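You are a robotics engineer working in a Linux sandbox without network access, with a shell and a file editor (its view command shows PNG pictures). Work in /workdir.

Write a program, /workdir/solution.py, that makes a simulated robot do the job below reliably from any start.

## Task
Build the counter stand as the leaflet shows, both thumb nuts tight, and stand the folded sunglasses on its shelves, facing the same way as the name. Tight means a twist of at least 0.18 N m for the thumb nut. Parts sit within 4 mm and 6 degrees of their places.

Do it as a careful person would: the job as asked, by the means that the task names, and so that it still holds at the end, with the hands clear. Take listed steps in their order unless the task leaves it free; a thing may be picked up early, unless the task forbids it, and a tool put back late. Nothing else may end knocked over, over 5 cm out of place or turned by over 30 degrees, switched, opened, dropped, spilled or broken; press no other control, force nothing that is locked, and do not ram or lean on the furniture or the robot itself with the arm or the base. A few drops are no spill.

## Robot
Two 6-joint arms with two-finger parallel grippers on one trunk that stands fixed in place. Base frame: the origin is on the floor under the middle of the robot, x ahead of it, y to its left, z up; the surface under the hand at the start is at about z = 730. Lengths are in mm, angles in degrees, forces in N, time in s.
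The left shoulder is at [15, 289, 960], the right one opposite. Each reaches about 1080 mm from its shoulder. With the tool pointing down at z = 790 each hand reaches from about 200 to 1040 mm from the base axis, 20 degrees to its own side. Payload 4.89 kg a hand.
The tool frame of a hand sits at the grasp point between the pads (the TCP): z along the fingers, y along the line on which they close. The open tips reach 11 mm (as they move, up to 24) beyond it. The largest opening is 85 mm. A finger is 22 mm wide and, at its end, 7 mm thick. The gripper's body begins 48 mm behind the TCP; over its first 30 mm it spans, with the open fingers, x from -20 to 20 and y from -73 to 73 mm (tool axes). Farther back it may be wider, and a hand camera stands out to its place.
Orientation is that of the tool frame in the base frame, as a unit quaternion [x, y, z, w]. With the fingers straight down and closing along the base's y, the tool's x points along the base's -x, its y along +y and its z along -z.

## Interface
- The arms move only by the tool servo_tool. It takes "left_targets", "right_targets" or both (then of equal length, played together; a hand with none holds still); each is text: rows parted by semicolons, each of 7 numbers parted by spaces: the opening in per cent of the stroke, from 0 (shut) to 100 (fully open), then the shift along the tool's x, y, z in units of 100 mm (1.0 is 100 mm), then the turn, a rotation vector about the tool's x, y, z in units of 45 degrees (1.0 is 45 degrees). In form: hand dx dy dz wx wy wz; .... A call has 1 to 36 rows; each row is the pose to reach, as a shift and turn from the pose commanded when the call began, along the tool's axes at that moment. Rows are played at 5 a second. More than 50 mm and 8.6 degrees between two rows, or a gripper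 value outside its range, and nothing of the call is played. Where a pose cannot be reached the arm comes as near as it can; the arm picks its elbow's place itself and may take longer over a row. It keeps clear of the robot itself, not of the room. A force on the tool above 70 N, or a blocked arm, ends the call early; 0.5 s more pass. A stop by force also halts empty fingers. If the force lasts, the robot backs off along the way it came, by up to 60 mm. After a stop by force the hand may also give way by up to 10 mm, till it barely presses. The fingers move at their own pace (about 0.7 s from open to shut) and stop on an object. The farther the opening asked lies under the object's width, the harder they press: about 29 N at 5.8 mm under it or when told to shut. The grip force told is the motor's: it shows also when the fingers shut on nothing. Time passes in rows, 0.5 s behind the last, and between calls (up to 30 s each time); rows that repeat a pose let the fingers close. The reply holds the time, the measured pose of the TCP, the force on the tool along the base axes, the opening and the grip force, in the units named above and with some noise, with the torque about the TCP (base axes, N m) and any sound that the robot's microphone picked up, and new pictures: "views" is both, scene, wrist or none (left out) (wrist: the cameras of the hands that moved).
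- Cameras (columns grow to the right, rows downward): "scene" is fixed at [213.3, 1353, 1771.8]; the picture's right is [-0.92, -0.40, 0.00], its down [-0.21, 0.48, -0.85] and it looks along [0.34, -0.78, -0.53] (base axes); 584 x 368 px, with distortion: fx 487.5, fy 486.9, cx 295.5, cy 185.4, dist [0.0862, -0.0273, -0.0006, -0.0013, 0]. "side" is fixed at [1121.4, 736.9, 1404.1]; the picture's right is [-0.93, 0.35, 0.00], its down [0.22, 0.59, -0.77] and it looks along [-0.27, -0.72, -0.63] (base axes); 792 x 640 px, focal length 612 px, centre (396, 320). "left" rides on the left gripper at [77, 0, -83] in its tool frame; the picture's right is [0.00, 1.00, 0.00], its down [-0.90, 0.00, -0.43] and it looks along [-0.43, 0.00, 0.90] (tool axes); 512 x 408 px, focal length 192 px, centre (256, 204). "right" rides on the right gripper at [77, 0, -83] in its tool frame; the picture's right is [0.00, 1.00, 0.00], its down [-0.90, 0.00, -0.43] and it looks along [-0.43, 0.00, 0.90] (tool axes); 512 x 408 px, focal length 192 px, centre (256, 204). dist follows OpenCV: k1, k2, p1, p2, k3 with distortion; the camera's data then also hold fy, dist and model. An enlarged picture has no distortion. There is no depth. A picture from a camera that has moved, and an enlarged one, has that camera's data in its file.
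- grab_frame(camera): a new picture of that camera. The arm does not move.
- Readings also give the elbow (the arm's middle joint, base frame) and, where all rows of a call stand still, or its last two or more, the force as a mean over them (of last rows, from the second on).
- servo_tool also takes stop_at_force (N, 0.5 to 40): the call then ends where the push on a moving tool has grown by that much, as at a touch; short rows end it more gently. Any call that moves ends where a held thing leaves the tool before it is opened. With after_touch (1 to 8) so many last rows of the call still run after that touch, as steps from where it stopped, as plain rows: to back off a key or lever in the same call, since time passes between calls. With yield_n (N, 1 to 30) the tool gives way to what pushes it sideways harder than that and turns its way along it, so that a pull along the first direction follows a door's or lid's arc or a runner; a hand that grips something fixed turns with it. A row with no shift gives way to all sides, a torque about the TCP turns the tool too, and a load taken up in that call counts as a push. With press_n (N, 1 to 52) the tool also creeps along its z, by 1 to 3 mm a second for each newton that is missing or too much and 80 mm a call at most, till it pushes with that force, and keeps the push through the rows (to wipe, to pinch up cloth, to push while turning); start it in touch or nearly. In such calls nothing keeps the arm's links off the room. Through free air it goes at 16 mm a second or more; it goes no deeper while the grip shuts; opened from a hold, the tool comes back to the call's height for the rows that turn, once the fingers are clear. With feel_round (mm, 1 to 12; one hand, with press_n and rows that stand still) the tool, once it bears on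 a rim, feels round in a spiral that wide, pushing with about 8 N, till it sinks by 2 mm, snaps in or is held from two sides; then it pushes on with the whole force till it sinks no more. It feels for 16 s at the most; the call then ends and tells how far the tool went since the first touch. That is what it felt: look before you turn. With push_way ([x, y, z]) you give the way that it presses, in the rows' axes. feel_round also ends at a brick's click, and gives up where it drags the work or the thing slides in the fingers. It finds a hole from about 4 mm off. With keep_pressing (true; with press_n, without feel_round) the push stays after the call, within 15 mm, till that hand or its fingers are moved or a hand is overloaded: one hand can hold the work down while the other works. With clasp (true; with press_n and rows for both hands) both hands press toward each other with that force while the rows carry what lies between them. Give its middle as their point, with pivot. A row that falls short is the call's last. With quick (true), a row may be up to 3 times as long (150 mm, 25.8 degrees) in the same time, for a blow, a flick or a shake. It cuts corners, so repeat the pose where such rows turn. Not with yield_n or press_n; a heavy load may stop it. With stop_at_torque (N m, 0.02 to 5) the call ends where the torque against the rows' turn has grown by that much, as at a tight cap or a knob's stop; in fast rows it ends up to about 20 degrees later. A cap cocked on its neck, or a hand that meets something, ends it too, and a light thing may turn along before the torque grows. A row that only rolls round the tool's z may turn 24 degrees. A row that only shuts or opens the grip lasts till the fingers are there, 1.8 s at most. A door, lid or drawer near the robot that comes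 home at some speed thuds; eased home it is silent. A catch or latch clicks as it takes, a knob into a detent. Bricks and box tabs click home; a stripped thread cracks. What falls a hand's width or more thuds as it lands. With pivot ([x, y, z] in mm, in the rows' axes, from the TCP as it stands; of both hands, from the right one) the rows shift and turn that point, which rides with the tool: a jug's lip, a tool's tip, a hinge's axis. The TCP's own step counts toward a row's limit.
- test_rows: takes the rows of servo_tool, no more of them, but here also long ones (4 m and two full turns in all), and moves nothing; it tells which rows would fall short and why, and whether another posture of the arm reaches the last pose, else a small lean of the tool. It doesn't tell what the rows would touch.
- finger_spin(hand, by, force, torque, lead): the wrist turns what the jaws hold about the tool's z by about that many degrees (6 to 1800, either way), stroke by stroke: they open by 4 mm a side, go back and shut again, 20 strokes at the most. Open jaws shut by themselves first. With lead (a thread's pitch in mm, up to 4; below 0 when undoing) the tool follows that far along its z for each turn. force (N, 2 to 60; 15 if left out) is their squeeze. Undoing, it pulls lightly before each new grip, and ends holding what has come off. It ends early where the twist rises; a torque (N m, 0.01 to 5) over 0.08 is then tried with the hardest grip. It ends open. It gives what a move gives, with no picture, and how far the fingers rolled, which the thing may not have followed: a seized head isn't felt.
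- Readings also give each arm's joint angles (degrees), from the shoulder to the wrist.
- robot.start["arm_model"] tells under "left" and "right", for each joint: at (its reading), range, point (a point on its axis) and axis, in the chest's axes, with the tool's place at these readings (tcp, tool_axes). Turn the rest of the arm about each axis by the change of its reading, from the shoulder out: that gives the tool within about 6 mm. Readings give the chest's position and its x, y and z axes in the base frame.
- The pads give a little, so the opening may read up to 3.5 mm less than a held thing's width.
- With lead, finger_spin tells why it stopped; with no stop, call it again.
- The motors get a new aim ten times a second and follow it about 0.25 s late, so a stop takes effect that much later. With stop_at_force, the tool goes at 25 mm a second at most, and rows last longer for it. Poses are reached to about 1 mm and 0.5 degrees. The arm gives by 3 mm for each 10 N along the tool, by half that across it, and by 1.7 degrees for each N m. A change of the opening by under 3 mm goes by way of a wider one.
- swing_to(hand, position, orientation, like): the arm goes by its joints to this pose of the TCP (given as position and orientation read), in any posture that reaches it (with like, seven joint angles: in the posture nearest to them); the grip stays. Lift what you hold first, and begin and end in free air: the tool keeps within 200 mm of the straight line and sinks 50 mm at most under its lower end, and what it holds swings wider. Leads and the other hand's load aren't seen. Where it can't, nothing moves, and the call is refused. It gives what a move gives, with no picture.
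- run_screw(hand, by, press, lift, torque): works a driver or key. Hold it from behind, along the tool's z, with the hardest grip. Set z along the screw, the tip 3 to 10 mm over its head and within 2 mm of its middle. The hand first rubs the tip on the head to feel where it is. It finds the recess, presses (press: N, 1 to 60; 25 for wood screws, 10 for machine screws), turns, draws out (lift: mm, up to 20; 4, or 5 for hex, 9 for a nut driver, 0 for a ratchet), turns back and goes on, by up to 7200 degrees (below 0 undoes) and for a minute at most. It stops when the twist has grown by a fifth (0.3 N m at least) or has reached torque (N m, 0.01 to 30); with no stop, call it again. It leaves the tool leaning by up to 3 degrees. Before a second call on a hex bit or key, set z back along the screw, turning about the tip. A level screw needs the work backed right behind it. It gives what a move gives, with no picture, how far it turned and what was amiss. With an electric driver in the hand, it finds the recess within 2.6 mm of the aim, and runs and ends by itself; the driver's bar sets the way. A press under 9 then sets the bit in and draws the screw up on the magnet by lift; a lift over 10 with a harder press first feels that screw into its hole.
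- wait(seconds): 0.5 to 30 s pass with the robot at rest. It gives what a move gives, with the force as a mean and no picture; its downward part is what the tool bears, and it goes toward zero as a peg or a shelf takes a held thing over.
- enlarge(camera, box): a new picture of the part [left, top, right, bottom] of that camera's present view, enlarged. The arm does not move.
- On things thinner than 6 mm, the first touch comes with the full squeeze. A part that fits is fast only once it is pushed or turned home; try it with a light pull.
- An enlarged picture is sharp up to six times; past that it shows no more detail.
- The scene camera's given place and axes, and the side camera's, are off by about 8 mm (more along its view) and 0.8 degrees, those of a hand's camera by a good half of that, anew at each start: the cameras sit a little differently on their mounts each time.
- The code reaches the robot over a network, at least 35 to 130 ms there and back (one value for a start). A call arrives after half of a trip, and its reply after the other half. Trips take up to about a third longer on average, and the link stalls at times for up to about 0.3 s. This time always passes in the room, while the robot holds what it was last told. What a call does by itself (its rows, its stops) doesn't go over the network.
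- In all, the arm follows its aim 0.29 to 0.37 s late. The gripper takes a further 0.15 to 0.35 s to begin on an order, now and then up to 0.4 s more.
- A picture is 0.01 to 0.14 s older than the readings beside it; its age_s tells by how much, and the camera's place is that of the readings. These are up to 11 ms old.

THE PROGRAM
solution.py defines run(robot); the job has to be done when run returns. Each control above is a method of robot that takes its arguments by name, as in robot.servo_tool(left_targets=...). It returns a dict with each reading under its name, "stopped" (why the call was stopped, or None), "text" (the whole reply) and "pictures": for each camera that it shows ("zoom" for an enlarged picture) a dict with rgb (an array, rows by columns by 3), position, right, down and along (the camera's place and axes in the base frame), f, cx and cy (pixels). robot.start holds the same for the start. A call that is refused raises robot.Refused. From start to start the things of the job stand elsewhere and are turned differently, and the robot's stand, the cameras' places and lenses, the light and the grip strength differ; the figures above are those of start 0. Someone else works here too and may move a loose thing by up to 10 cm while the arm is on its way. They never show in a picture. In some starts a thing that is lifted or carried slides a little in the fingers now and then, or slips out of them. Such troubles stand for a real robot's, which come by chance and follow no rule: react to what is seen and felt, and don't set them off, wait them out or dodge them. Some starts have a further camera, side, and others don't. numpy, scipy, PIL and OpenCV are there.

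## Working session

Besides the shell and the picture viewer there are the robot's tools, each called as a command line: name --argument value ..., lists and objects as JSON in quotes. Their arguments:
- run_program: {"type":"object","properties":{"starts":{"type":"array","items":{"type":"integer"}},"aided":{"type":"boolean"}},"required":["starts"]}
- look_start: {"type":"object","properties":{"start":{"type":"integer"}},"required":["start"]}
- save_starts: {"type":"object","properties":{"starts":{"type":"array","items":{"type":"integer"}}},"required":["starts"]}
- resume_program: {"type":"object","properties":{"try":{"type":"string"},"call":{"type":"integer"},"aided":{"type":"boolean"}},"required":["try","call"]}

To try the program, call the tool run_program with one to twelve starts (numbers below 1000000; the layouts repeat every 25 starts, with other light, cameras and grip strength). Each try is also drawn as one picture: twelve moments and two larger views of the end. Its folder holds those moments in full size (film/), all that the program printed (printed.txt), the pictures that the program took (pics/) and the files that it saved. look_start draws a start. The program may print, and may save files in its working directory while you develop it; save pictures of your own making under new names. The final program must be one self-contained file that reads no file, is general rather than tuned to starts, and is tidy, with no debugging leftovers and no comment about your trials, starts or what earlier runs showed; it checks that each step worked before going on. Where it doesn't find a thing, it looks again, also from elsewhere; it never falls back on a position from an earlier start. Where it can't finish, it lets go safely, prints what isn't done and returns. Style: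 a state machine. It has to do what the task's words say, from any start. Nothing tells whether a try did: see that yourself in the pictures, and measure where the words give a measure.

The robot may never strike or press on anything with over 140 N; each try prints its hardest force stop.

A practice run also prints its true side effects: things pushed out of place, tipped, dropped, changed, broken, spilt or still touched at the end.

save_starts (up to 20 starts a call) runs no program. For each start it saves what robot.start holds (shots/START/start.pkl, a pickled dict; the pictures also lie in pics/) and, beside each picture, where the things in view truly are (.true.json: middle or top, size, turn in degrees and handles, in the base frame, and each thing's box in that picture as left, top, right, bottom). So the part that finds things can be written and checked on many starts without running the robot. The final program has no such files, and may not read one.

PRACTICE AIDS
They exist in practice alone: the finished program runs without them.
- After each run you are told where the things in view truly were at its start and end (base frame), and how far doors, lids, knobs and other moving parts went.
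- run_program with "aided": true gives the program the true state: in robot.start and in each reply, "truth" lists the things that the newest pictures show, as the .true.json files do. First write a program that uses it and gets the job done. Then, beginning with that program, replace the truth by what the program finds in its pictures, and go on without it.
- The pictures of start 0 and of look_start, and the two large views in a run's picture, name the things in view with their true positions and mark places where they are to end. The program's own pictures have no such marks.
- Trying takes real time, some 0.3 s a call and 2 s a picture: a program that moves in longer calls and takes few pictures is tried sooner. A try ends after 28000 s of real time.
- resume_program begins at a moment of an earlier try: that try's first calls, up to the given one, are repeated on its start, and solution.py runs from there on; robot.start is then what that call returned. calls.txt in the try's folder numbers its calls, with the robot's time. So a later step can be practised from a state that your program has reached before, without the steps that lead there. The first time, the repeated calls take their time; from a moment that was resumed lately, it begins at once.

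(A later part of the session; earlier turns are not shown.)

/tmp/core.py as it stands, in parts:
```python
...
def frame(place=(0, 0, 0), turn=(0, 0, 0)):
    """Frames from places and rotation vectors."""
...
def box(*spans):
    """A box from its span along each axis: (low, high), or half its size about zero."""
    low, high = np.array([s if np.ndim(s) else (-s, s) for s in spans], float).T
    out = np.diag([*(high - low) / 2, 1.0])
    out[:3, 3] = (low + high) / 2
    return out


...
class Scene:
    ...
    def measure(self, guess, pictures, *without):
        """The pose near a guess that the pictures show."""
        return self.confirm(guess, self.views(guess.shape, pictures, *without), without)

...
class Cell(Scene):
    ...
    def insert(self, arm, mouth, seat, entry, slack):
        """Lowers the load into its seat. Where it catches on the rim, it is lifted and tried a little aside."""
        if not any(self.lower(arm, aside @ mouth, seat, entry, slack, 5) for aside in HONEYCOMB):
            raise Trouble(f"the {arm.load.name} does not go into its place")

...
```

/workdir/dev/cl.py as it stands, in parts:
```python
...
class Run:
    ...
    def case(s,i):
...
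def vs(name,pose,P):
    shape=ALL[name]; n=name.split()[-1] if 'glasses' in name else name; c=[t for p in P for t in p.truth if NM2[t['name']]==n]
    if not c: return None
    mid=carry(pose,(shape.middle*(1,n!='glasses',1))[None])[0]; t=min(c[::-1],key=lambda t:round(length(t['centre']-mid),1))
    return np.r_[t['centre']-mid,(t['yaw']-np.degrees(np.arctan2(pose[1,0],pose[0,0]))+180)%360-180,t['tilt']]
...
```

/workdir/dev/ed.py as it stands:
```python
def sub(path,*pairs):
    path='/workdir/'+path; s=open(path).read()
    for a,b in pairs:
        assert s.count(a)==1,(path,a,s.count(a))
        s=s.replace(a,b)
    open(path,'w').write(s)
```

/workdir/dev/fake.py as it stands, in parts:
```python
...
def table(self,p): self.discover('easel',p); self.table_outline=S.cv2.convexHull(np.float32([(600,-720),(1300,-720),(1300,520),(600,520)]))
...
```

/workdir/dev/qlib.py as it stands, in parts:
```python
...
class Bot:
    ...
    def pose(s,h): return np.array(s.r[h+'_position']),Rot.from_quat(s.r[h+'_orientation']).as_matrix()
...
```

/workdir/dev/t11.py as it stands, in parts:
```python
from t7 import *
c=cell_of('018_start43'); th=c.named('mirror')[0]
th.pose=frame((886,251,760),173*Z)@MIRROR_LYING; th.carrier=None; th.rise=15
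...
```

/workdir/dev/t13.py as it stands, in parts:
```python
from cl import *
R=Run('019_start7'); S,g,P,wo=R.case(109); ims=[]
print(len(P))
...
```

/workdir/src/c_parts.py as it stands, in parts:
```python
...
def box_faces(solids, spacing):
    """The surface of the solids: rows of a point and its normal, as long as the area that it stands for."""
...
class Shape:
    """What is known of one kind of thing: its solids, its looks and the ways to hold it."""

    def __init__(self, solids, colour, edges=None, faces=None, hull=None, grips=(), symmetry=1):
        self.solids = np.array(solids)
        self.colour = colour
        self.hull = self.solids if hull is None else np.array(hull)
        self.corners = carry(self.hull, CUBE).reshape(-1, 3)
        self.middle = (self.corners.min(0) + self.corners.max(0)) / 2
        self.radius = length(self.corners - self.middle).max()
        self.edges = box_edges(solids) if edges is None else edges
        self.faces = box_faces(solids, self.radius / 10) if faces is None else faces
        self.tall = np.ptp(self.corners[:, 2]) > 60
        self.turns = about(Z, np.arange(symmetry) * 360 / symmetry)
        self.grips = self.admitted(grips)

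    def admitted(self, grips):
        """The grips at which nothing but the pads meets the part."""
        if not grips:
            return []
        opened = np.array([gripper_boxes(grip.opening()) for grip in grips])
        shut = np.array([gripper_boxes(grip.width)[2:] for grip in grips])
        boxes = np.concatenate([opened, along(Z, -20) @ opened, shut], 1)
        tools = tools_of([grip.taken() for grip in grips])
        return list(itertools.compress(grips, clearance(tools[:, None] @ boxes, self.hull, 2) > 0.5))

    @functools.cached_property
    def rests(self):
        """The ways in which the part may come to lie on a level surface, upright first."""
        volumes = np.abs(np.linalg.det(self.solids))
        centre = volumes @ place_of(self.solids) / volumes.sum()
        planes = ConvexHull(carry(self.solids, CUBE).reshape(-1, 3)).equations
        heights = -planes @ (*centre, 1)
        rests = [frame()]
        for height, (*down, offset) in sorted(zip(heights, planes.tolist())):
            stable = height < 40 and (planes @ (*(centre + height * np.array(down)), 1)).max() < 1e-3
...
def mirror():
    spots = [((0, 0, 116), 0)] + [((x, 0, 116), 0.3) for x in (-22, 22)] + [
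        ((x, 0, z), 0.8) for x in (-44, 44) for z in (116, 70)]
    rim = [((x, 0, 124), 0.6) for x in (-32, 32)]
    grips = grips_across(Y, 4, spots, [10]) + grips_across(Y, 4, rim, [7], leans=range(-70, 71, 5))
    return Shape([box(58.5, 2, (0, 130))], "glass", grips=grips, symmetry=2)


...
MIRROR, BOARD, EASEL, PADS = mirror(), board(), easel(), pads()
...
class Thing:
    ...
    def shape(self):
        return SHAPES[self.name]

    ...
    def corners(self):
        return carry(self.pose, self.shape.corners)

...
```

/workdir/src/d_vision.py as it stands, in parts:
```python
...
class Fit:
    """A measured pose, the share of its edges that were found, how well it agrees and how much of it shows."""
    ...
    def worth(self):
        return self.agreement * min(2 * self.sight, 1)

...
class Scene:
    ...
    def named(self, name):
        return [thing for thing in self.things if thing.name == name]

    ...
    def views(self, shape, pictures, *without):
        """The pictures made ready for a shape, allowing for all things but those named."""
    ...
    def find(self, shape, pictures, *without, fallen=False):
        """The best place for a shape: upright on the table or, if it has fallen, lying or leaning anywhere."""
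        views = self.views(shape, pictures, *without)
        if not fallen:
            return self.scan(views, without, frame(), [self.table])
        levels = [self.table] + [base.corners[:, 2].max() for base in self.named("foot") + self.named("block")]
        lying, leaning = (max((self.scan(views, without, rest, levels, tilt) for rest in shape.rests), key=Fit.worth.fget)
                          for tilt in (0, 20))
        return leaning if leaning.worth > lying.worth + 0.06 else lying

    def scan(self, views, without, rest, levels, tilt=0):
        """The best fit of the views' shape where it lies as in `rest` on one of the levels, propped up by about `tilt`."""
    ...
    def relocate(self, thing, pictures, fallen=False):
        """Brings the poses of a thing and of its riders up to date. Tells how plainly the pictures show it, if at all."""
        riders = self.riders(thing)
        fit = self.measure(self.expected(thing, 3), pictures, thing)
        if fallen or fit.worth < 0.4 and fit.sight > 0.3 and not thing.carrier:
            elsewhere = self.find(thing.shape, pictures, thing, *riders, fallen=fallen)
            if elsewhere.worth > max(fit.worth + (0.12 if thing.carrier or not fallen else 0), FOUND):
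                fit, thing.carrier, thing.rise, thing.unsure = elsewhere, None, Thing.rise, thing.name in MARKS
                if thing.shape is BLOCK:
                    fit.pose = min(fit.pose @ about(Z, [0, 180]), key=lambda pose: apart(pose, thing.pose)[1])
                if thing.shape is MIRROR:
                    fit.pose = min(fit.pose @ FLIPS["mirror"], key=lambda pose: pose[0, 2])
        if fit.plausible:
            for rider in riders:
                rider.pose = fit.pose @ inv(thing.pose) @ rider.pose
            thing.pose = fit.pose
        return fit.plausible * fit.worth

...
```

View /tmp/m.png

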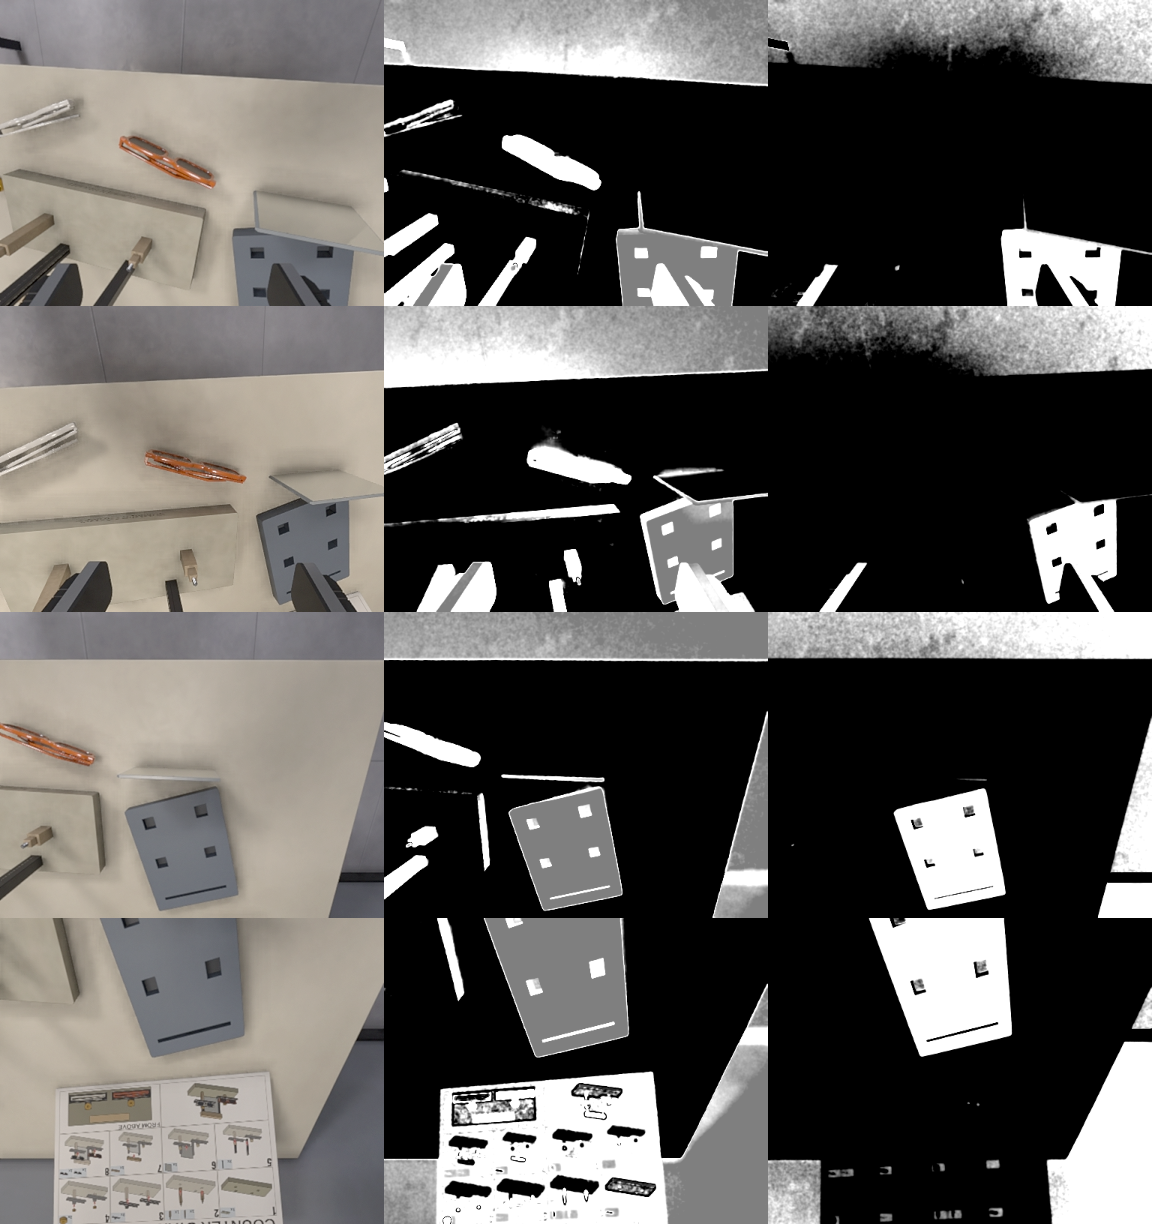

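```bash
cd /workdir && cat dev/ed.py && cp -r src /tmp/src_run019 && cat > /tmp/e.py <<'E'
import sys; sys.path.insert(0,'dev')
from ed import *
sub('src/c_parts.py',
("""    def __init__(self, solids, colour, edges=None, faces=None, hull=None, grips=(), symmetry=1):""",
 """    def __init__(self, solids, colour, edges=None, faces=None, hull=None, grips=(), symmetry=1, rests=None):"""),
("""        self.grips = self.admitted(grips)
""","""        self.grips = self.admitted(grips)
        self.rests = rests or self.stable_rests()
"""),
("""    @functools.cached_property
    def rests(self):""","""    def stable_rests(self):"""),
("""    return Shape([box(58.5, 2, (0, 130))], "glass", grips=grips, symmetry=2)
""","""    return Shape([box(58.5, 2, (0, 130))], "glass", grips=grips, symmetry=2, rests=[frame(2 * Z, 90 * X)])


def mirror_rim(panel):
    \"\"\"The mirror as it shows when it stands on an edge: its faces then look like the table.\"\"\"
    faces = box_faces(panel.solids, 3)
    return Shape(panel.solids, "glass", faces=faces[faces[:, 1, 1] == 0], rests=[frame(), frame(58.5 * Z, 90 * Y)])
"""),
("""SHAPES = {"easel\"""","""MIRROR_RIM = mirror_rim(MIRROR)
SHAPES = {"easel\""""),
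)
sub('src/d_vision.py',
("""        views = self.views(shape, pictures, *without)
        if not fallen:
            return self.scan(views, without, frame(), [self.table])
        levels = [self.table] + [base.corners[:, 2].max() for base in self.named("foot") + self.named("block")]
        lying, leaning = (max((self.scan(views, without, rest, levels, tilt) for rest in shape.rests), key=Fit.worth.fget)
                          for tilt in (0, 20))
""","""        if not fallen:
            return self.scan(self.views(shape, pictures, *without), without, frame(), [self.table])
        levels = [self.table] + [base.corners[:, 2].max() for base in self.named("foot") + self.named("block")]
        looks = {look: self.views(look, pictures, *without) for look in [shape] + [MIRROR_RIM] * (shape is MIRROR)}
        lying, leaning = (max((self.scan(looks[look], without, rest, levels, tilt)
                               for look in looks for rest in look.rests), key=Fit.worth.fget) for tilt in (0, 20))
"""),
("key=lambda pose: pose[0, 2])","key=lambda pose: pose[0, 2] - 2 * pose[2, 2])"),
)
E
python /tmp/e.py && ./build.sh && cat > dev/t9.py <<'E'
from cl import *
for run,ids in(('019_start7',[101,105]),('018_start43',[97,99,103,105]),('018_start32',[101,103,107])):
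    R=Run(run)
    for i in ids:
        S,g,P,wo=R.case(i); t0=time.time(); o=S.scan
        def sc(views,without,rest,levels,tilt=0):
            f=o(views,without,rest,levels,tilt); print('      ',views[0].shape is MIRROR,rest[2,:3].round(),tilt,'q%.2f a%.2f s%.2f w%.2f'%(f.quality,f.agreement,f.sight,f.worth),vs('mirror',f.pose,P)); return f
        S.scan=sc
        f=S.find(MIRROR,P,*wo,fallen=True)
        print(run,i,len(P),'q%.2f a%.2f s%.2f w%.2f'%(f.quality,f.agreement,f.sight,f.worth),f.pose[:3,3],f.pose[2,:3],vs('mirror',f.pose,P),'%.0fs'%(time.time()-t0),flush=True)
E
python dev/t9.py
```

```text
def sub(path,*pairs):
    path='/workdir/'+path; s=open(path).read()
    for a,b in pairs:
        assert s.count(a)==1,(path,a,s.count(a))
        s=s.replace(a,b)
    open(path,'w').write(s)
import 2.0
       True [0. 1. 0.] 0 q0.00 a0.00 s0.00 w0.00 [743. 300. 723. 178.  90.]
       False [0. 0. 1.] 0 q0.59 a0.35 s1.71 w0.35 [  6.06   6.32  -7.   -94.69  90.  ]
       False [-1.  0.  0.] 0 q0.88 a0.58 s1.77 w0.58 [ -0.1   -0.75  -0.5  -89.94  90.  ]
       True [0. 1. 0.] 20 q0.00 a0.00 s0.00 w0.00 [743. 300. 723. 178.  90.]
       False [0. 0. 1.] 20 q0.81 a0.55 s1.74 w0.55 [ 4.85  8.56 -9.94 88.04 90.  ]
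       False [-1.  0.  0.] 20 q0.00 a0.00 s0.00 w0.00 [743. 300. 723. 178.  90.]
019_start7 101 2 q0.88 a0.58 s1.77 w0.58 [745.44 365.71 788.5 ] [-1.  0.  0.] [ -0.1   -0.75  -0.5  -89.94  90.  ] 15s
       True [0. 1. 0.] 0 q0.00 a0.00 s0.00 w0.00 [743. 300. 723. 178.  90.]
       False [0. 0. 1.] 0 q0.46 a0.34 s3.27 w0.34 [ 1.5   2.11 -7.   88.2  90.  ]
       False [-1.  0.  0.] 0 q0.80 a0.62 s3.38 w0.62 [-0.24 -0.82 -0.5  89.93 90.  ]
       True [0. 1. 0.] 20 q0.00 a0.00 s0.00 w0.00 [743. 300. 723. 178.  90.]
       False [0. 0. 1.] 20 q0.00 a0.00 s0.00 w0.00 [743. 300. 723. 178.  90.]
       False [-1.  0.  0.] 20 q0.85 a0.63 s3.40 w0.63 [  -0.65   -1.36   -0.15 -148.36   90.  ]
019_start7 105 10 q0.80 a0.62 s3.38 w0.62 [741.05 235.86 788.5 ] [-1.  0.  0.] [-0.24 -0.82 -0.5  89.93 90.  ] 42s
       True [0. 1. 0.] 0 q0.85 a0.81 s2.39 w0.81 [ 1.3   1.37  0.   -0.32 90.  ]
       False [0. 0. 1.] 0 q0.00 a0.00 s0.00 w0.00 [886. 251. 693. -97.  90.]
       False [-1.  0.  0.] 0 q0.00 a0.00 s0.00 w0.00 [886. 251. 693. -97.  90.]
       True [0. 1. 0.] 20 q0.84 a0.78 s2.13 w0.78 [  4.96   0.18   1.42 179.65  90.  ]
       False [0. 0. 1.] 20 q0.00 a0.00 s0.00 w0.00 [886. 251. 693. -97.  90.]
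       False [-1.  0.  0.] 20 q0.00 a0.00 s0.00 w0.00 [886. 251. 693. -97.  90.]
018_start43 97 2 q0.85 a0.81 s2.39 w0.81 [949.26 242.07 758.  ] [0. 1. 0.] [ 1.3   1.37  0.   -0.32 90.  ] 13s
       True [0. 1. 0.] 0 q0.86 a0.80 s2.39 w0.80 [ 1.3   1.35  0.   -0.34 90.  ]
       False [0. 0. 1.] 0 q0.00 a0.00 s0.00 w0.00 [886. 251. 693. -97.  90.]
       False [-1.  0.  0.] 0 q0.00 a0.00 s0.00 w0.00 [886. 251. 693. -97.  90.]
       True [0. 1. 0.] 20 q0.94 a0.81 s2.37 w0.81 [  1.26   0.68  -0.75 179.6   90.  ]
       False [0. 0. 1.] 20 q0.46 a0.13 s2.61 w0.13 [ 27.78 170.89 -53.28 -89.04  90.  ]
       False [-1.  0.  0.] 20 q0.59 a0.46 s1.74 w0.46 [ -8.51  -6.13 -30.9  176.71  90.  ]
018_start43 99 4 q0.86 a0.80 s2.39 w0.80 [949.26 242.11 758.  ] [0. 1. 0.] [ 1.3   1.35  0.   -0.34 90.  ] 17s
       True [0. 1. 0.] 0 q0.00 a0.00 s0.00 w0.00 [886. 251. 693. -97.  90.]
       False [0. 0. 1.] 0 q0.51 a0.09 s1.64 w0.09 [188.15 239.5  -37.   168.61  90.  ]
       False [-1.  0.  0.] 0 q0.56 a0.53 s0.97 w0.53 [-284.92  296.78  -30.5    82.02   90.  ]
       True [0. 1. 0.] 20 q0.00 a0.00 s0.00 w0.00 [886. 251. 693. -97.  90.]
       False [0. 0. 1.] 20 q0.00 a0.00 s0.00 w0.00 [886. 251. 693. -97.  90.]
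       False [-1.  0.  0.] 20 q0.00 a0.00 s0.00 w0.00 [886. 251. 693. -97.  90.]
018_start43 103 2 q0.56 a0.53 s0.97 w0.53 [1235.91  -44.67  788.5 ] [-1.  0.  0.] [-284.92  296.78  -30.5    82.02   90.  ] 13s
       True [0. 1. 0.] 0 q0.00 a0.00 s0.00 w0.00 [886. 251. 693. -97.  90.]
       False [0. 0. 1.] 0 q0.60 a0.49 s0.77 w0.49 [-278.2   297.21  -73.08   82.     90.  ]
       False [-1.  0.  0.] 0 q0.58 a0.51 s0.84 w0.51 [-284.58  297.01  -56.5   -98.02   90.  ]
       True [0. 1. 0.] 20 q0.00 a0.00 s0.00 w0.00 [886. 251. 693. -97.  90.]
       False [0. 0. 1.] 20 q0.00 a0.00 s0.00 w0.00 [886. 251. 693. -97.  90.]
       False [-1.  0.  0.] 20 q0.61 a0.48 s1.01 w0.48 [-282.01  296.93  -48.96   81.63   90.  ]
018_start43 105 4 q0.58 a0.51 s0.84 w0.51 [1105.59  -47.17  814.5 ] [-1.  0.  0.] [-284.58  297.01  -56.5   -98.02   90.  ] 19s
       True [0. 1. 0.] 0 q0.51 a0.33 s0.10 w0.07 [-165.24  405.43   99.   -122.67    0.  ]
       False [0. 0. 1.] 0 q0.00 a0.00 s0.00 w0.00 [886.  -4. 766. -94.   0.]
       False [-1.  0.  0.] 0 q0.44 a0.35 s0.15 w0.10 [  84.55 -250.27   16.5  -178.59    0.  ]
       True [0. 1. 0.] 20 q0.00 a0.00 s0.00 w0.00 [886.  -4. 766. -94.   0.]
       False [0. 0. 1.] 20 q0.98 a0.76 s1.52 w0.76 [-54.06   5.88  32.81 176.15   0.  ]
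       False [-1.  0.  0.] 20 q0.00 a0.00 s0.00 w0.00 [886.  -4. 766. -94.   0.]
018_start32 101 2 q0.98 a0.76 s1.52 w0.76 [971.56  -4.   741.64] [ 0.1  -0.48  0.87] [-54.06   5.88  32.81 176.15   0.  ] 15s
       True [0. 1. 0.] 0 q0.73 a0.25 s0.23 w0.12 [  23.27 -125.53   99.     -0.29    0.  ]
       False [0. 0. 1.] 0 q0.61 a0.35 s0.19 w0.13 [  85.44 -266.67   10.      2.29    0.  ]
       False [-1.  0.  0.] 0 q0.00 a0.00 s0.00 w0.00 [886.  -4. 766. -94.   0.]
       True [0. 1. 0.] 20 q0.51 a0.22 s1.78 w0.22 [-137.03  131.67   27.13 -164.77    0.  ]
       False [0. 0. 1.] 20 q0.00 a0.00 s0.00 w0.00 [886.  -4. 766. -94.   0.]
       False [-1.  0.  0.] 20 q0.00 a0.00 s0.00 w0.00 [886.  -4. 766. -94.   0.]
018_start32 103 4 q0.51 a0.22 s1.78 w0.22 [ 973.25 -116.6   841.06] [-0.04  0.82 -0.57] [-137.03  131.67   27.13 -164.77    0.  ] 35s
       True [0. 1. 0.] 0 q0.00 a0.00 s0.00 w0.00 [886.  -4. 766. -94.   0.]
       False [0. 0. 1.] 0 q0.00 a0.00 s0.00 w0.00 [886.  -4. 766. -94.   0.]
       False [-1.  0.  0.] 0 q0.00 a0.00 s0.00 w0.00 [886.  -4. 766. -94.   0.]
       True [0. 1. 0.] 20 q0.00 a0.00 s0.00 w0.00 [886.  -4. 766. -94.   0.]
       False [0. 0. 1.] 20 q0.00 a0.00 s0.00 w0.00 [886.  -4. 766. -94.   0.]
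       False [-1.  0.  0.] 20 q0.00 a0.00 s0.00 w0.00 [886.  -4. 766. -94.   0.]
018_start32 107 2 q0.00 a0.00 s0.00 w0.00 [0. 0. 0.] [0. 0. 1.] [886.  -4. 766. -94.   0.] 22s
```

```bash
cd /workdir && nproc && cat > dev/t14.py <<'E'
from cl import *
import glob,multiprocessing as mp
def job(run):
    out=[]
    try: R=Run(run)
    except Exception: return out
    for i,c in enumerate(R.C):
        if c['shape']=='mirror' and c['kind']=='measure' and 'guess' in c:
            S,g,P,wo=R.case(i); s='%s #%d %s'%(run,i,c['state'][:7])
            for sh in(MIRROR,MIRROR_RIM):
                f=S.measure(replace(g,shape=sh),P,*wo); e=vs('mirror',f.pose,P)
                s+=' | q%.2f a%.2f s%.2f w%.2f %s'%(f.quality,f.agreement,f.sight,f.worth,'' if e is None else '%.1f,%.1f,%.1f'%tuple(e[:3]))
            out.append(s)
    return out
runs=[r.split('/')[-1] for r in sorted(glob.glob('/workdir/runs/018_start*'))]+['019_start7']
with mp.Pool(4) as p:
    for o in p.imap(job,runs): print(*o,sep='\n',flush=True)
E
python dev/t14.py | cut -c5-
```

```text
2
rt 4.1
start32 #10 survey | q0.75 a0.21 s2.01 w0.21 1.2,-1.0,-1.0 | q0.74 a0.37 s1.35 w0.37 1.1,-1.0,-1.0
start32 #15 survey | q0.40 a0.00 s1.22 w0.00 159.5,35.2,0.4 | q0.41 a0.17 s1.69 w0.17 159.7,35.3,0.5
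start32 #88 approac | q0.97 a0.67 s0.39 w0.52 -0.4,-1.4,0.1 | q0.97 a0.67 s0.69 w0.67 -0.4,-1.4,0.1
start32 #89 take | q1.00 a0.59 s0.37 w0.44 -0.6,-1.1,0.1 | q1.00 a0.53 s0.62 w0.53 -0.6,-1.1,0.1
start32 #90 hand_ov | q0.93 a0.72 s0.91 w0.72 -0.6,-1.1,0.1 | q0.96 a0.47 s1.53 w0.47 -0.4,0.0,-1.6
start32 #91 hand_ov | q0.95 a0.73 s0.88 w0.73 -0.0,2.4,1.9 | q0.95 a0.44 s1.50 w0.44 -0.0,2.4,1.9
start32 #92 mount | q0.87 a0.34 s1.57 w0.34 -0.6,-0.1,0.2 | q0.87 a0.36 s0.94 w0.36 -0.6,-0.1,0.2
start32 #93 mount | q0.88 a0.34 s1.58 w0.34 -0.4,-0.1,-0.1 | q0.88 a0.35 s0.95 w0.35 -0.5,-0.1,-0.0
start32 #96 release | q0.95 a0.31 s0.92 w0.31 -1.0,7.8,-0.3 | q0.91 a0.53 s0.59 w0.53 -0.4,0.9,-0.6
start32 #97 approac | q0.66 a0.44 s0.10 w0.09 -0.7,7.3,-2.4 | q0.76 a0.32 s0.19 w0.12 -1.3,7.9,0.1
start32 #100 search | q0.94 a0.33 s1.12 w0.33 -2.0,7.6,1.7 | q0.95 a0.75 s1.17 w0.75 -2.1,7.6,0.4
start32 #102 search | q0.37 a0.18 s2.01 w0.18 -55.2,-19.6,31.4 | q0.37 a0.01 s3.08 w0.01 -55.2,-19.6,31.4
start32 #106 search | q0.89 a0.27 s0.14 w0.07 -256.3,-131.1,99.0 | q0.89 a-0.19 s0.23 w-0.09 -256.3,-131.1,99.0
start32 #108 search | q0.75 a0.34 s2.13 w0.34 -0.6,-6.7,-0.3 | q0.75 a0.56 s1.97 w0.56 -0.6,-6.6,-0.3
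start32 #112 search | q0.74 a0.24 s0.55 w0.24 -257.7,-126.6,99.0 | q0.76 a-0.07 s0.93 w-0.07 -257.7,-126.6,99.0
start32 #114 search | q0.76 a0.22 s1.42 w0.22 -255.3,-126.4,99.0 | q0.76 a-0.06 s2.20 w-0.06 -255.3,-126.4,99.0
start33 #11 survey | q0.91 a0.37 s2.70 w0.37 0.6,-0.9,-0.1 | q0.91 a0.59 s3.03 w0.59 0.6,-0.9,-0.1
start33 #16 survey | q0.33 a0.02 s0.82 w0.02 165.5,-14.5,0.1 | q0.36 a0.09 s1.48 w0.09 161.6,-14.9,0.0
start33 #88 approac | q0.98 a0.54 s0.41 w0.44 0.1,-0.6,-0.5 | q0.97 a0.59 s0.70 w0.59 0.0,-0.9,-0.2
start33 #89 take | q0.93 a0.47 s0.37 w0.35 0.0,-0.7,-0.2 | q0.93 a0.48 s0.62 w0.48 0.0,-0.7,-0.2
start33 #90 hand_ov | q0.94 a0.69 s0.87 w0.69 -0.5,0.2,-1.4 | q0.93 a0.37 s1.49 w0.37 -0.2,1.7,-0.5
start33 #91 hand_ov | q0.94 a0.69 s0.87 w0.69 -0.5,0.2,-1.5 | q0.92 a0.37 s1.49 w0.37 -0.2,1.8,-0.5
start33 #92 mount | q0.84 a0.24 s1.62 w0.24 0.5,0.1,-0.6 | q0.84 a0.35 s1.02 w0.35 0.5,0.1,-0.6
start33 #93 mount | q0.83 a0.25 s1.62 w0.25 0.4,0.1,-0.6 | q0.83 a0.35 s1.02 w0.35 0.4,0.1,-0.6
start33 #96 release | q0.94 a0.24 s0.78 w0.24 -1.2,1.0,0.1 | q0.93 a0.51 s0.55 w0.51 -1.2,1.0,0.1
start33 #129 inspect | q1.00 a0.00 s0.27 w0.00 -1.5,1.0,-0.1 | q0.00 a0.00 s0.00 w0.00 -1.2,1.0,0.1
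start35 #9 survey | q0.70 a0.24 s2.44 w0.24 0.8,-1.2,-0.6 | q0.71 a0.41 s2.31 w0.41 0.7,-1.1,-0.5
start35 #14 survey | q0.37 a0.02 s1.00 w0.02 151.0,52.7,-0.1 | q0.33 a0.14 s1.33 w0.14 156.7,49.2,0.3
start35 #89 approac | q0.92 a0.67 s0.45 w0.60 -0.1,-1.3,-0.0 | q0.94 a0.62 s0.80 w0.62 -0.3,-0.8,0.0
start35 #90 take | q1.00 a0.78 s0.47 w0.74 -0.4,-1.1,-0.0 | q1.00 a0.68 s0.72 w0.68 -0.4,-1.1,-0.0
start35 #91 mount | q0.81 a0.31 s1.64 w0.31 -0.6,-0.2,-0.3 | q0.81 a0.43 s1.35 w0.43 -0.5,-0.2,-0.4
start35 #92 mount | q0.81 a0.31 s1.64 w0.31 -0.6,-0.2,-0.3 | q0.81 a0.43 s1.35 w0.43 -0.6,-0.2,-0.4
start35 #95 release | q0.82 a0.29 s0.89 w0.29 0.5,5.9,-2.4 | q0.82 a0.56 s0.62 w0.56 0.2,-1.6,0.2
start35 #96 approac | q0.87 a0.68 s0.21 w0.28 4.5,6.0,-2.1 | q0.80 a0.27 s0.26 w0.14 2.3,6.2,-2.6
start35 #97 take | q0.94 a0.67 s0.25 w0.33 4.9,6.0,-2.3 | q0.94 a0.40 s0.33 w0.26 4.9,6.0,-2.3
start35 #98 mount | q0.83 a0.32 s1.62 w0.32 0.1,0.8,-0.4 | q0.85 a0.48 s1.32 w0.48 0.8,0.7,-0.6
start35 #99 mount | q0.86 a0.32 s1.61 w0.32 0.7,0.6,-0.5 | q0.85 a0.48 s1.32 w0.48 0.8,0.7,-0.5
start35 #102 release | q0.84 a0.20 s0.73 w0.20 0.7,1.2,-0.1 | q0.86 a0.58 s0.72 w0.58 -1.4,1.1,-0.5
start42 #9 survey | q0.90 a0.36 s2.82 w0.36 1.1,0.1,0.4 | q0.89 a0.57 s3.23 w0.57 1.1,0.1,0.4
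start42 #14 survey | q0.50 a0.04 s1.02 w0.04 143.1,71.3,-0.3 | q0.47 a0.26 s1.42 w0.26 143.2,71.1,-0.2
start42 #86 approac | q0.97 a0.74 s0.44 w0.64 0.9,-0.5,-0.2 | q0.98 a0.59 s0.78 w0.59 0.9,-0.5,-0.3
start42 #87 take | q0.95 a0.70 s0.39 w0.55 0.8,-0.5,-0.4 | q0.94 a0.60 s0.61 w0.60 0.8,-0.5,-0.4
start42 #88 hand_ov | q0.94 a0.70 s0.84 w0.70 0.3,-0.9,0.7 | q0.95 a0.30 s1.47 w0.30 0.3,-0.9,0.7
start42 #89 hand_ov | q0.94 a0.71 s0.82 w0.71 0.6,1.4,-1.3 | q0.92 a0.29 s1.45 w0.29 0.4,-0.4,0.2
start42 #90 mount | q0.83 a0.34 s1.55 w0.34 -0.1,0.6,0.6 | q0.83 a0.42 s1.26 w0.42 -0.1,0.6,0.7
start42 #91 mount | q0.84 a0.34 s1.54 w0.34 -0.1,0.6,0.7 | q0.83 a0.43 s1.26 w0.43 -0.1,0.6,0.5
start42 #94 release | q0.87 a0.27 s0.98 w0.27 6.2,0.7,0.3 | q0.90 a0.47 s0.78 w0.47 1.7,0.9,0.2
start42 #129 inspect | q0.74 a0.12 s0.32 w0.07 5.1,0.3,0.3 | q0.79 a0.50 s0.19 w0.19 5.8,-3.2,0.5
start43 #10 survey | q0.89 a0.27 s2.29 w0.27 -0.3,0.6,0.6 | q0.89 a0.58 s1.83 w0.58 -0.3,0.6,0.6
start43 #15 survey | q0.44 a0.07 s0.99 w0.07 160.0,-27.3,0.1 | q0.39 a0.07 s1.45 w0.07 162.1,-23.2,-0.1
start43 #92 approac | q1.00 a0.61 s0.50 w0.61 -0.6,1.0,0.4 | q1.00 a0.70 s0.74 w0.70 -0.6,1.0,0.4
start43 #93 take | q0.98 a0.57 s0.47 w0.54 -0.5,0.7,0.7 | q1.00 a0.66 s0.68 w0.66 -0.5,0.7,0.7
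start43 #96 search | q0.29 a0.01 s0.91 w0.01 -71.1,14.9,-41.6 | q0.30 a-0.05 s1.64 w-0.05 -71.1,14.3,-41.8
start43 #98 search | q0.70 a0.08 s0.83 w0.08 6.1,237.0,0.0 | q0.70 a0.30 s1.15 w0.30 6.1,237.0,0.0
start43 #102 search | q0.00 a0.00 s0.00 w0.00 15.5,244.6,9.2 | q0.00 a0.00 s0.00 w0.00 15.5,244.6,9.2
start43 #104 search | q0.51 a0.22 s3.08 w0.22 96.6,302.0,-45.5 | q0.51 a-0.03 s3.27 w-0.03 96.8,304.4,-45.5
start43 #108 search | q0.77 a0.00 s0.00 w0.00 27.1,352.6,8.3 | q0.77 a0.00 s0.00 w0.00 27.1,352.6,8.3
start43 #110 search | q0.50 a0.08 s1.75 w0.08 50.2,439.4,-68.5 | q0.50 a0.01 s2.19 w0.01 50.3,440.7,-68.5
start44 #9 survey | q0.89 a0.49 s1.39 w0.49 0.1,-0.1,-0.8 | q0.88 a0.56 s2.00 w0.56 0.1,-0.1,-0.8
start44 #14 survey | q0.56 a0.20 s0.45 w0.18 151.8,-68.5,-0.1 | q0.58 a0.08 s0.72 w0.08 151.8,-68.4,-0.1
start44 #94 approac | q0.96 a0.69 s0.45 w0.62 0.7,0.3,0.4 | q0.96 a0.59 s0.81 w0.59 0.7,0.3,0.4
start44 #95 take | q0.97 a0.72 s0.47 w0.67 0.6,0.2,0.3 | q0.97 a0.63 s0.71 w0.63 0.6,0.2,0.3
start44 #96 mount | q0.85 a0.34 s1.67 w0.34 -0.2,-0.1,-0.9 | q0.86 a0.46 s1.27 w0.46 -0.1,-0.1,-1.0
start44 #97 mount | q0.85 a0.33 s1.67 w0.33 -0.2,-0.1,-1.0 | q0.86 a0.46 s1.27 w0.46 -0.2,-0.1,-1.0
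start44 #100 release | q0.95 a0.25 s0.88 w0.25 -0.4,5.7,-0.6 | q0.89 a0.43 s0.67 w0.43 -0.2,0.1,-1.0
start44 #130 inspect | q0.74 a0.43 s0.18 w0.15 6.1,5.7,-0.3 | q0.00 a0.00 s0.00 w0.00 -0.4,5.7,-0.6
start45 #10 survey | q0.89 a0.40 s1.40 w0.40 -0.8,-1.1,0.7 | q0.93 a0.54 s1.62 w0.54 0.3,-1.6,-0.2
start45 #15 survey | q0.48 a0.15 s0.65 w0.15 151.1,73.6,-0.1 | q0.52 a0.08 s1.08 w0.08 145.3,69.8,0.2
start45 #92 approac | q0.96 a0.76 s0.44 w0.67 0.8,-1.2,-0.0 | q0.95 a0.72 s0.75 w0.72 0.8,-1.2,-0.0
start45 #93 take | q0.87 a0.38 s0.41 w0.31 0.7,-0.9,-0.2 | q0.87 a0.40 s0.65 w0.40 0.7,-0.9,-0.2
start45 #94 hand_ov | q0.89 a0.55 s0.76 w0.55 0.2,0.9,-0.6 | q0.89 a0.32 s1.39 w0.32 0.2,0.9,-0.6
start45 #95 hand_ov | q0.89 a0.56 s0.76 w0.56 0.2,0.7,-0.8 | q0.90 a0.32 s1.39 w0.32 0.3,0.9,-0.6
start45 #96 mount | q0.77 a0.25 s1.60 w0.25 -0.3,1.5,-0.4 | q0.77 a0.39 s0.88 w0.39 -2.2,1.6,1.4
start45 #97 mount | q0.87 a0.28 s1.59 w0.28 -0.3,-0.3,-0.4 | q0.87 a0.41 s0.94 w0.41 -0.3,-0.3,-0.4
start45 #100 release | q0.93 a0.28 s0.81 w0.28 0.2,1.3,-0.1 | q0.93 a0.64 s0.59 w0.64 0.2,1.3,-0.1
start45 #129 inspect | q0.63 a0.12 s0.66 w0.12 5.5,3.7,-0.0 | q0.65 a0.34 s0.25 w0.17 5.6,3.7,-0.2
start46 #11 survey | q0.82 a0.30 s2.70 w0.30 1.0,-0.8,-0.6 | q0.82 a0.59 s2.32 w0.59 1.0,-0.7,-0.6
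start46 #16 survey | q0.39 a0.00 s1.02 w0.00 161.9,28.8,0.3 | q0.39 a0.11 s1.56 w0.11 159.9,35.2,0.4
start46 #94 approac | q0.97 a0.82 s0.49 w0.80 0.2,-0.5,-0.1 | q0.94 a0.58 s0.85 w0.58 -3.1,-1.3,-0.0
start46 #95 take | q1.00 a0.85 s0.50 w0.84 -2.9,-1.3,-0.1 | q1.00 a0.56 s0.73 w0.56 -2.9,-1.3,-0.1
start46 #96 hand_ov | q0.95 a0.72 s0.98 w0.72 0.1,-0.1,-0.2 | q0.95 a0.47 s1.56 w0.47 -1.5,-0.6,-0.6
start46 #97 hand_ov | q0.95 a0.73 s0.99 w0.73 -1.8,-0.7,-0.7 | q0.95 a0.46 s1.56 w0.46 0.1,-0.1,-0.2
start46 #98 mount | q0.82 a0.26 s1.61 w0.26 -0.1,0.2,0.0 | q0.82 a0.35 s0.95 w0.35 -0.1,0.2,0.0
start46 #99 mount | q0.82 a0.26 s1.61 w0.26 -0.1,0.2,0.0 | q0.82 a0.35 s0.95 w0.35 -0.1,0.2,0.0
start46 #102 release | q0.95 a0.26 s0.79 w0.26 -1.0,0.6,0.3 | q0.95 a0.65 s0.58 w0.65 -1.0,0.6,0.3
start46 #131 inspect | q1.00 a0.00 s0.26 w0.00 -1.7,0.7,-0.1 | q0.00 a0.00 s0.00 w0.00 -1.0,0.6,0.3
start47 #9 survey | q0.90 a0.29 s2.28 w0.29 1.0,-1.5,-0.2 | q0.90 a0.49 s2.19 w0.49 1.0,-1.5,-0.2
start47 #14 survey | q0.36 a-0.02 s1.27 w-0.02 132.1,-103.4,-0.5 | q0.33 a0.01 s2.02 w0.01 130.4,-99.9,0.1
start47 #96 approac | q0.70 a0.51 s0.36 w0.37 -0.2,-1.7,-0.0 | q0.95 a0.66 s0.68 w0.66 -0.6,0.1,0.3
start47 #97 take | q1.00 a0.83 s0.51 w0.83 -1.3,0.9,-0.3 | q1.00 a0.68 s0.79 w0.68 -1.3,0.9,-0.3
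start47 #98 mount | q0.93 a0.36 s1.62 w0.36 -0.4,-0.3,0.2 | q0.91 a0.57 s1.19 w0.57 -0.3,-0.3,0.3
start47 #99 mount | q0.93 a0.36 s1.62 w0.36 -0.3,-0.3,0.2 | q0.90 a0.57 s1.19 w0.57 -0.4,-0.4,0.3
start47 #102 release | q0.89 a0.36 s1.23 w0.36 0.3,-0.8,-0.3 | q0.89 a0.62 s0.90 w0.62 -0.5,-0.4,4.4
start47 #131 inspect | q0.00 a0.00 s0.00 w0.00 0.3,-0.8,-0.3 | q0.00 a0.00 s0.00 w0.00 0.3,-0.8,-0.3
start48 #10 survey | q0.87 a0.34 s3.10 w0.34 0.8,-1.2,0.8 | q0.86 a0.53 s3.27 w0.53 0.8,-1.3,0.8
start48 #15 survey | q0.44 a0.01 s0.99 w0.01 161.7,7.7,-0.3 | q0.39 a0.22 s1.61 w0.22 162.7,7.7,0.0
start48 #87 approac | q0.84 a0.63 s0.48 w0.61 1.2,-1.4,0.1 | q0.92 a0.70 s0.76 w0.70 -0.5,-1.3,-0.0
start48 #88 take | q0.96 a0.73 s0.36 w0.53 -0.6,-1.2,-0.0 | q0.96 a0.70 s0.59 w0.70 -0.6,-1.2,-0.0
start48 #89 hand_ov | q0.89 a0.69 s0.79 w0.69 0.4,0.1,-2.2 | q0.88 a0.29 s1.41 w0.29 0.3,-0.2,-2.5
start48 #90 hand_ov | q0.92 a0.69 s0.78 w0.69 0.6,1.2,-1.1 | q0.89 a0.30 s1.40 w0.30 0.4,0.1,-2.3
start48 #91 mount | q0.73 a0.31 s1.62 w0.31 -0.4,0.4,-0.8 | q0.72 a0.39 s1.16 w0.39 -0.4,0.5,-0.9
start48 #92 mount | q0.71 a0.30 s1.62 w0.30 -0.5,0.4,-0.7 | q0.73 a0.38 s1.15 w0.38 -0.5,0.4,-0.8
start48 #95 release | q0.88 a0.28 s0.93 w0.28 -0.3,1.3,-0.1 | q0.88 a0.53 s0.83 w0.53 -0.4,1.2,-0.1
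start49 #9 survey | q0.78 a0.25 s2.15 w0.25 0.7,-0.7,0.4 | q0.78 a0.50 s1.76 w0.50 0.8,-0.7,0.3
start49 #14 survey | q0.45 a0.04 s0.73 w0.04 162.1,-33.6,-0.1 | q0.36 a0.13 s1.23 w0.13 161.3,-32.4,-0.4
start49 #85 approac | q0.92 a0.64 s0.41 w0.52 -0.4,0.2,-0.1 | q0.92 a0.50 s0.68 w0.50 -0.4,0.1,-0.1
start49 #86 take | q0.85 a0.56 s0.32 w0.36 0.2,0.5,-0.3 | q0.85 a0.51 s0.53 w0.51 0.2,0.5,-0.3
start49 #87 mount | q0.75 a0.23 s1.38 w0.23 -0.3,-0.3,0.5 | q0.75 a0.41 s1.04 w0.41 -0.3,-0.3,0.5
start49 #88 mount | q0.78 a0.23 s1.37 w0.23 0.0,0.0,-0.1 | q0.79 a0.42 s1.03 w0.42 0.0,0.0,-0.1
start49 #91 release | q0.88 a0.26 s1.02 w0.26 -0.7,-0.3,0.6 | q0.88 a0.54 s1.04 w0.54 -0.7,-0.3,0.6
start49 #124 inspect | q0.83 a0.17 s0.51 w0.17 4.8,3.3,0.4 | q0.00 a0.00 s0.00 w0.00 -0.7,-0.3,0.6
start7 #10 survey | q0.72 a0.19 s1.96 w0.19 -0.1,-1.0,-0.8 | q0.71 a0.35 s1.35 w0.35 0.0,-1.0,-0.9
start7 #15 survey | q0.37 a0.00 s1.10 w0.00 159.9,37.4,-0.4 | q0.34 a0.20 s1.83 w0.20 155.6,39.1,0.2
start7 #96 approac | q0.84 a0.42 s0.40 w0.34 -0.2,-1.0,0.1 | q0.89 a0.52 s0.69 w0.52 -0.3,-1.0,0.1
start7 #97 take | q0.99 a0.61 s0.39 w0.47 -0.3,-0.8,0.1 | q0.99 a0.51 s0.64 w0.51 -0.3,-0.8,0.1
start7 #100 search | q0.12 a-0.06 s0.49 w-0.06 -144.6,304.8,-43.5 | q0.13 a-0.29 s0.05 w-0.03 -143.8,304.8,-42.9
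start7 #104 search | q0.29 a-0.05 s2.51 w-0.05 -139.0,304.9,-41.1 | q0.31 a-0.26 s4.04 w-0.26 -132.6,306.4,-43.9
start7 #108 search | q0.29 a-0.05 s5.03 w-0.05 -138.2,305.2,-41.3 | q0.30 a-0.30 s7.39 w-0.30 -133.7,306.0,-44.6
```

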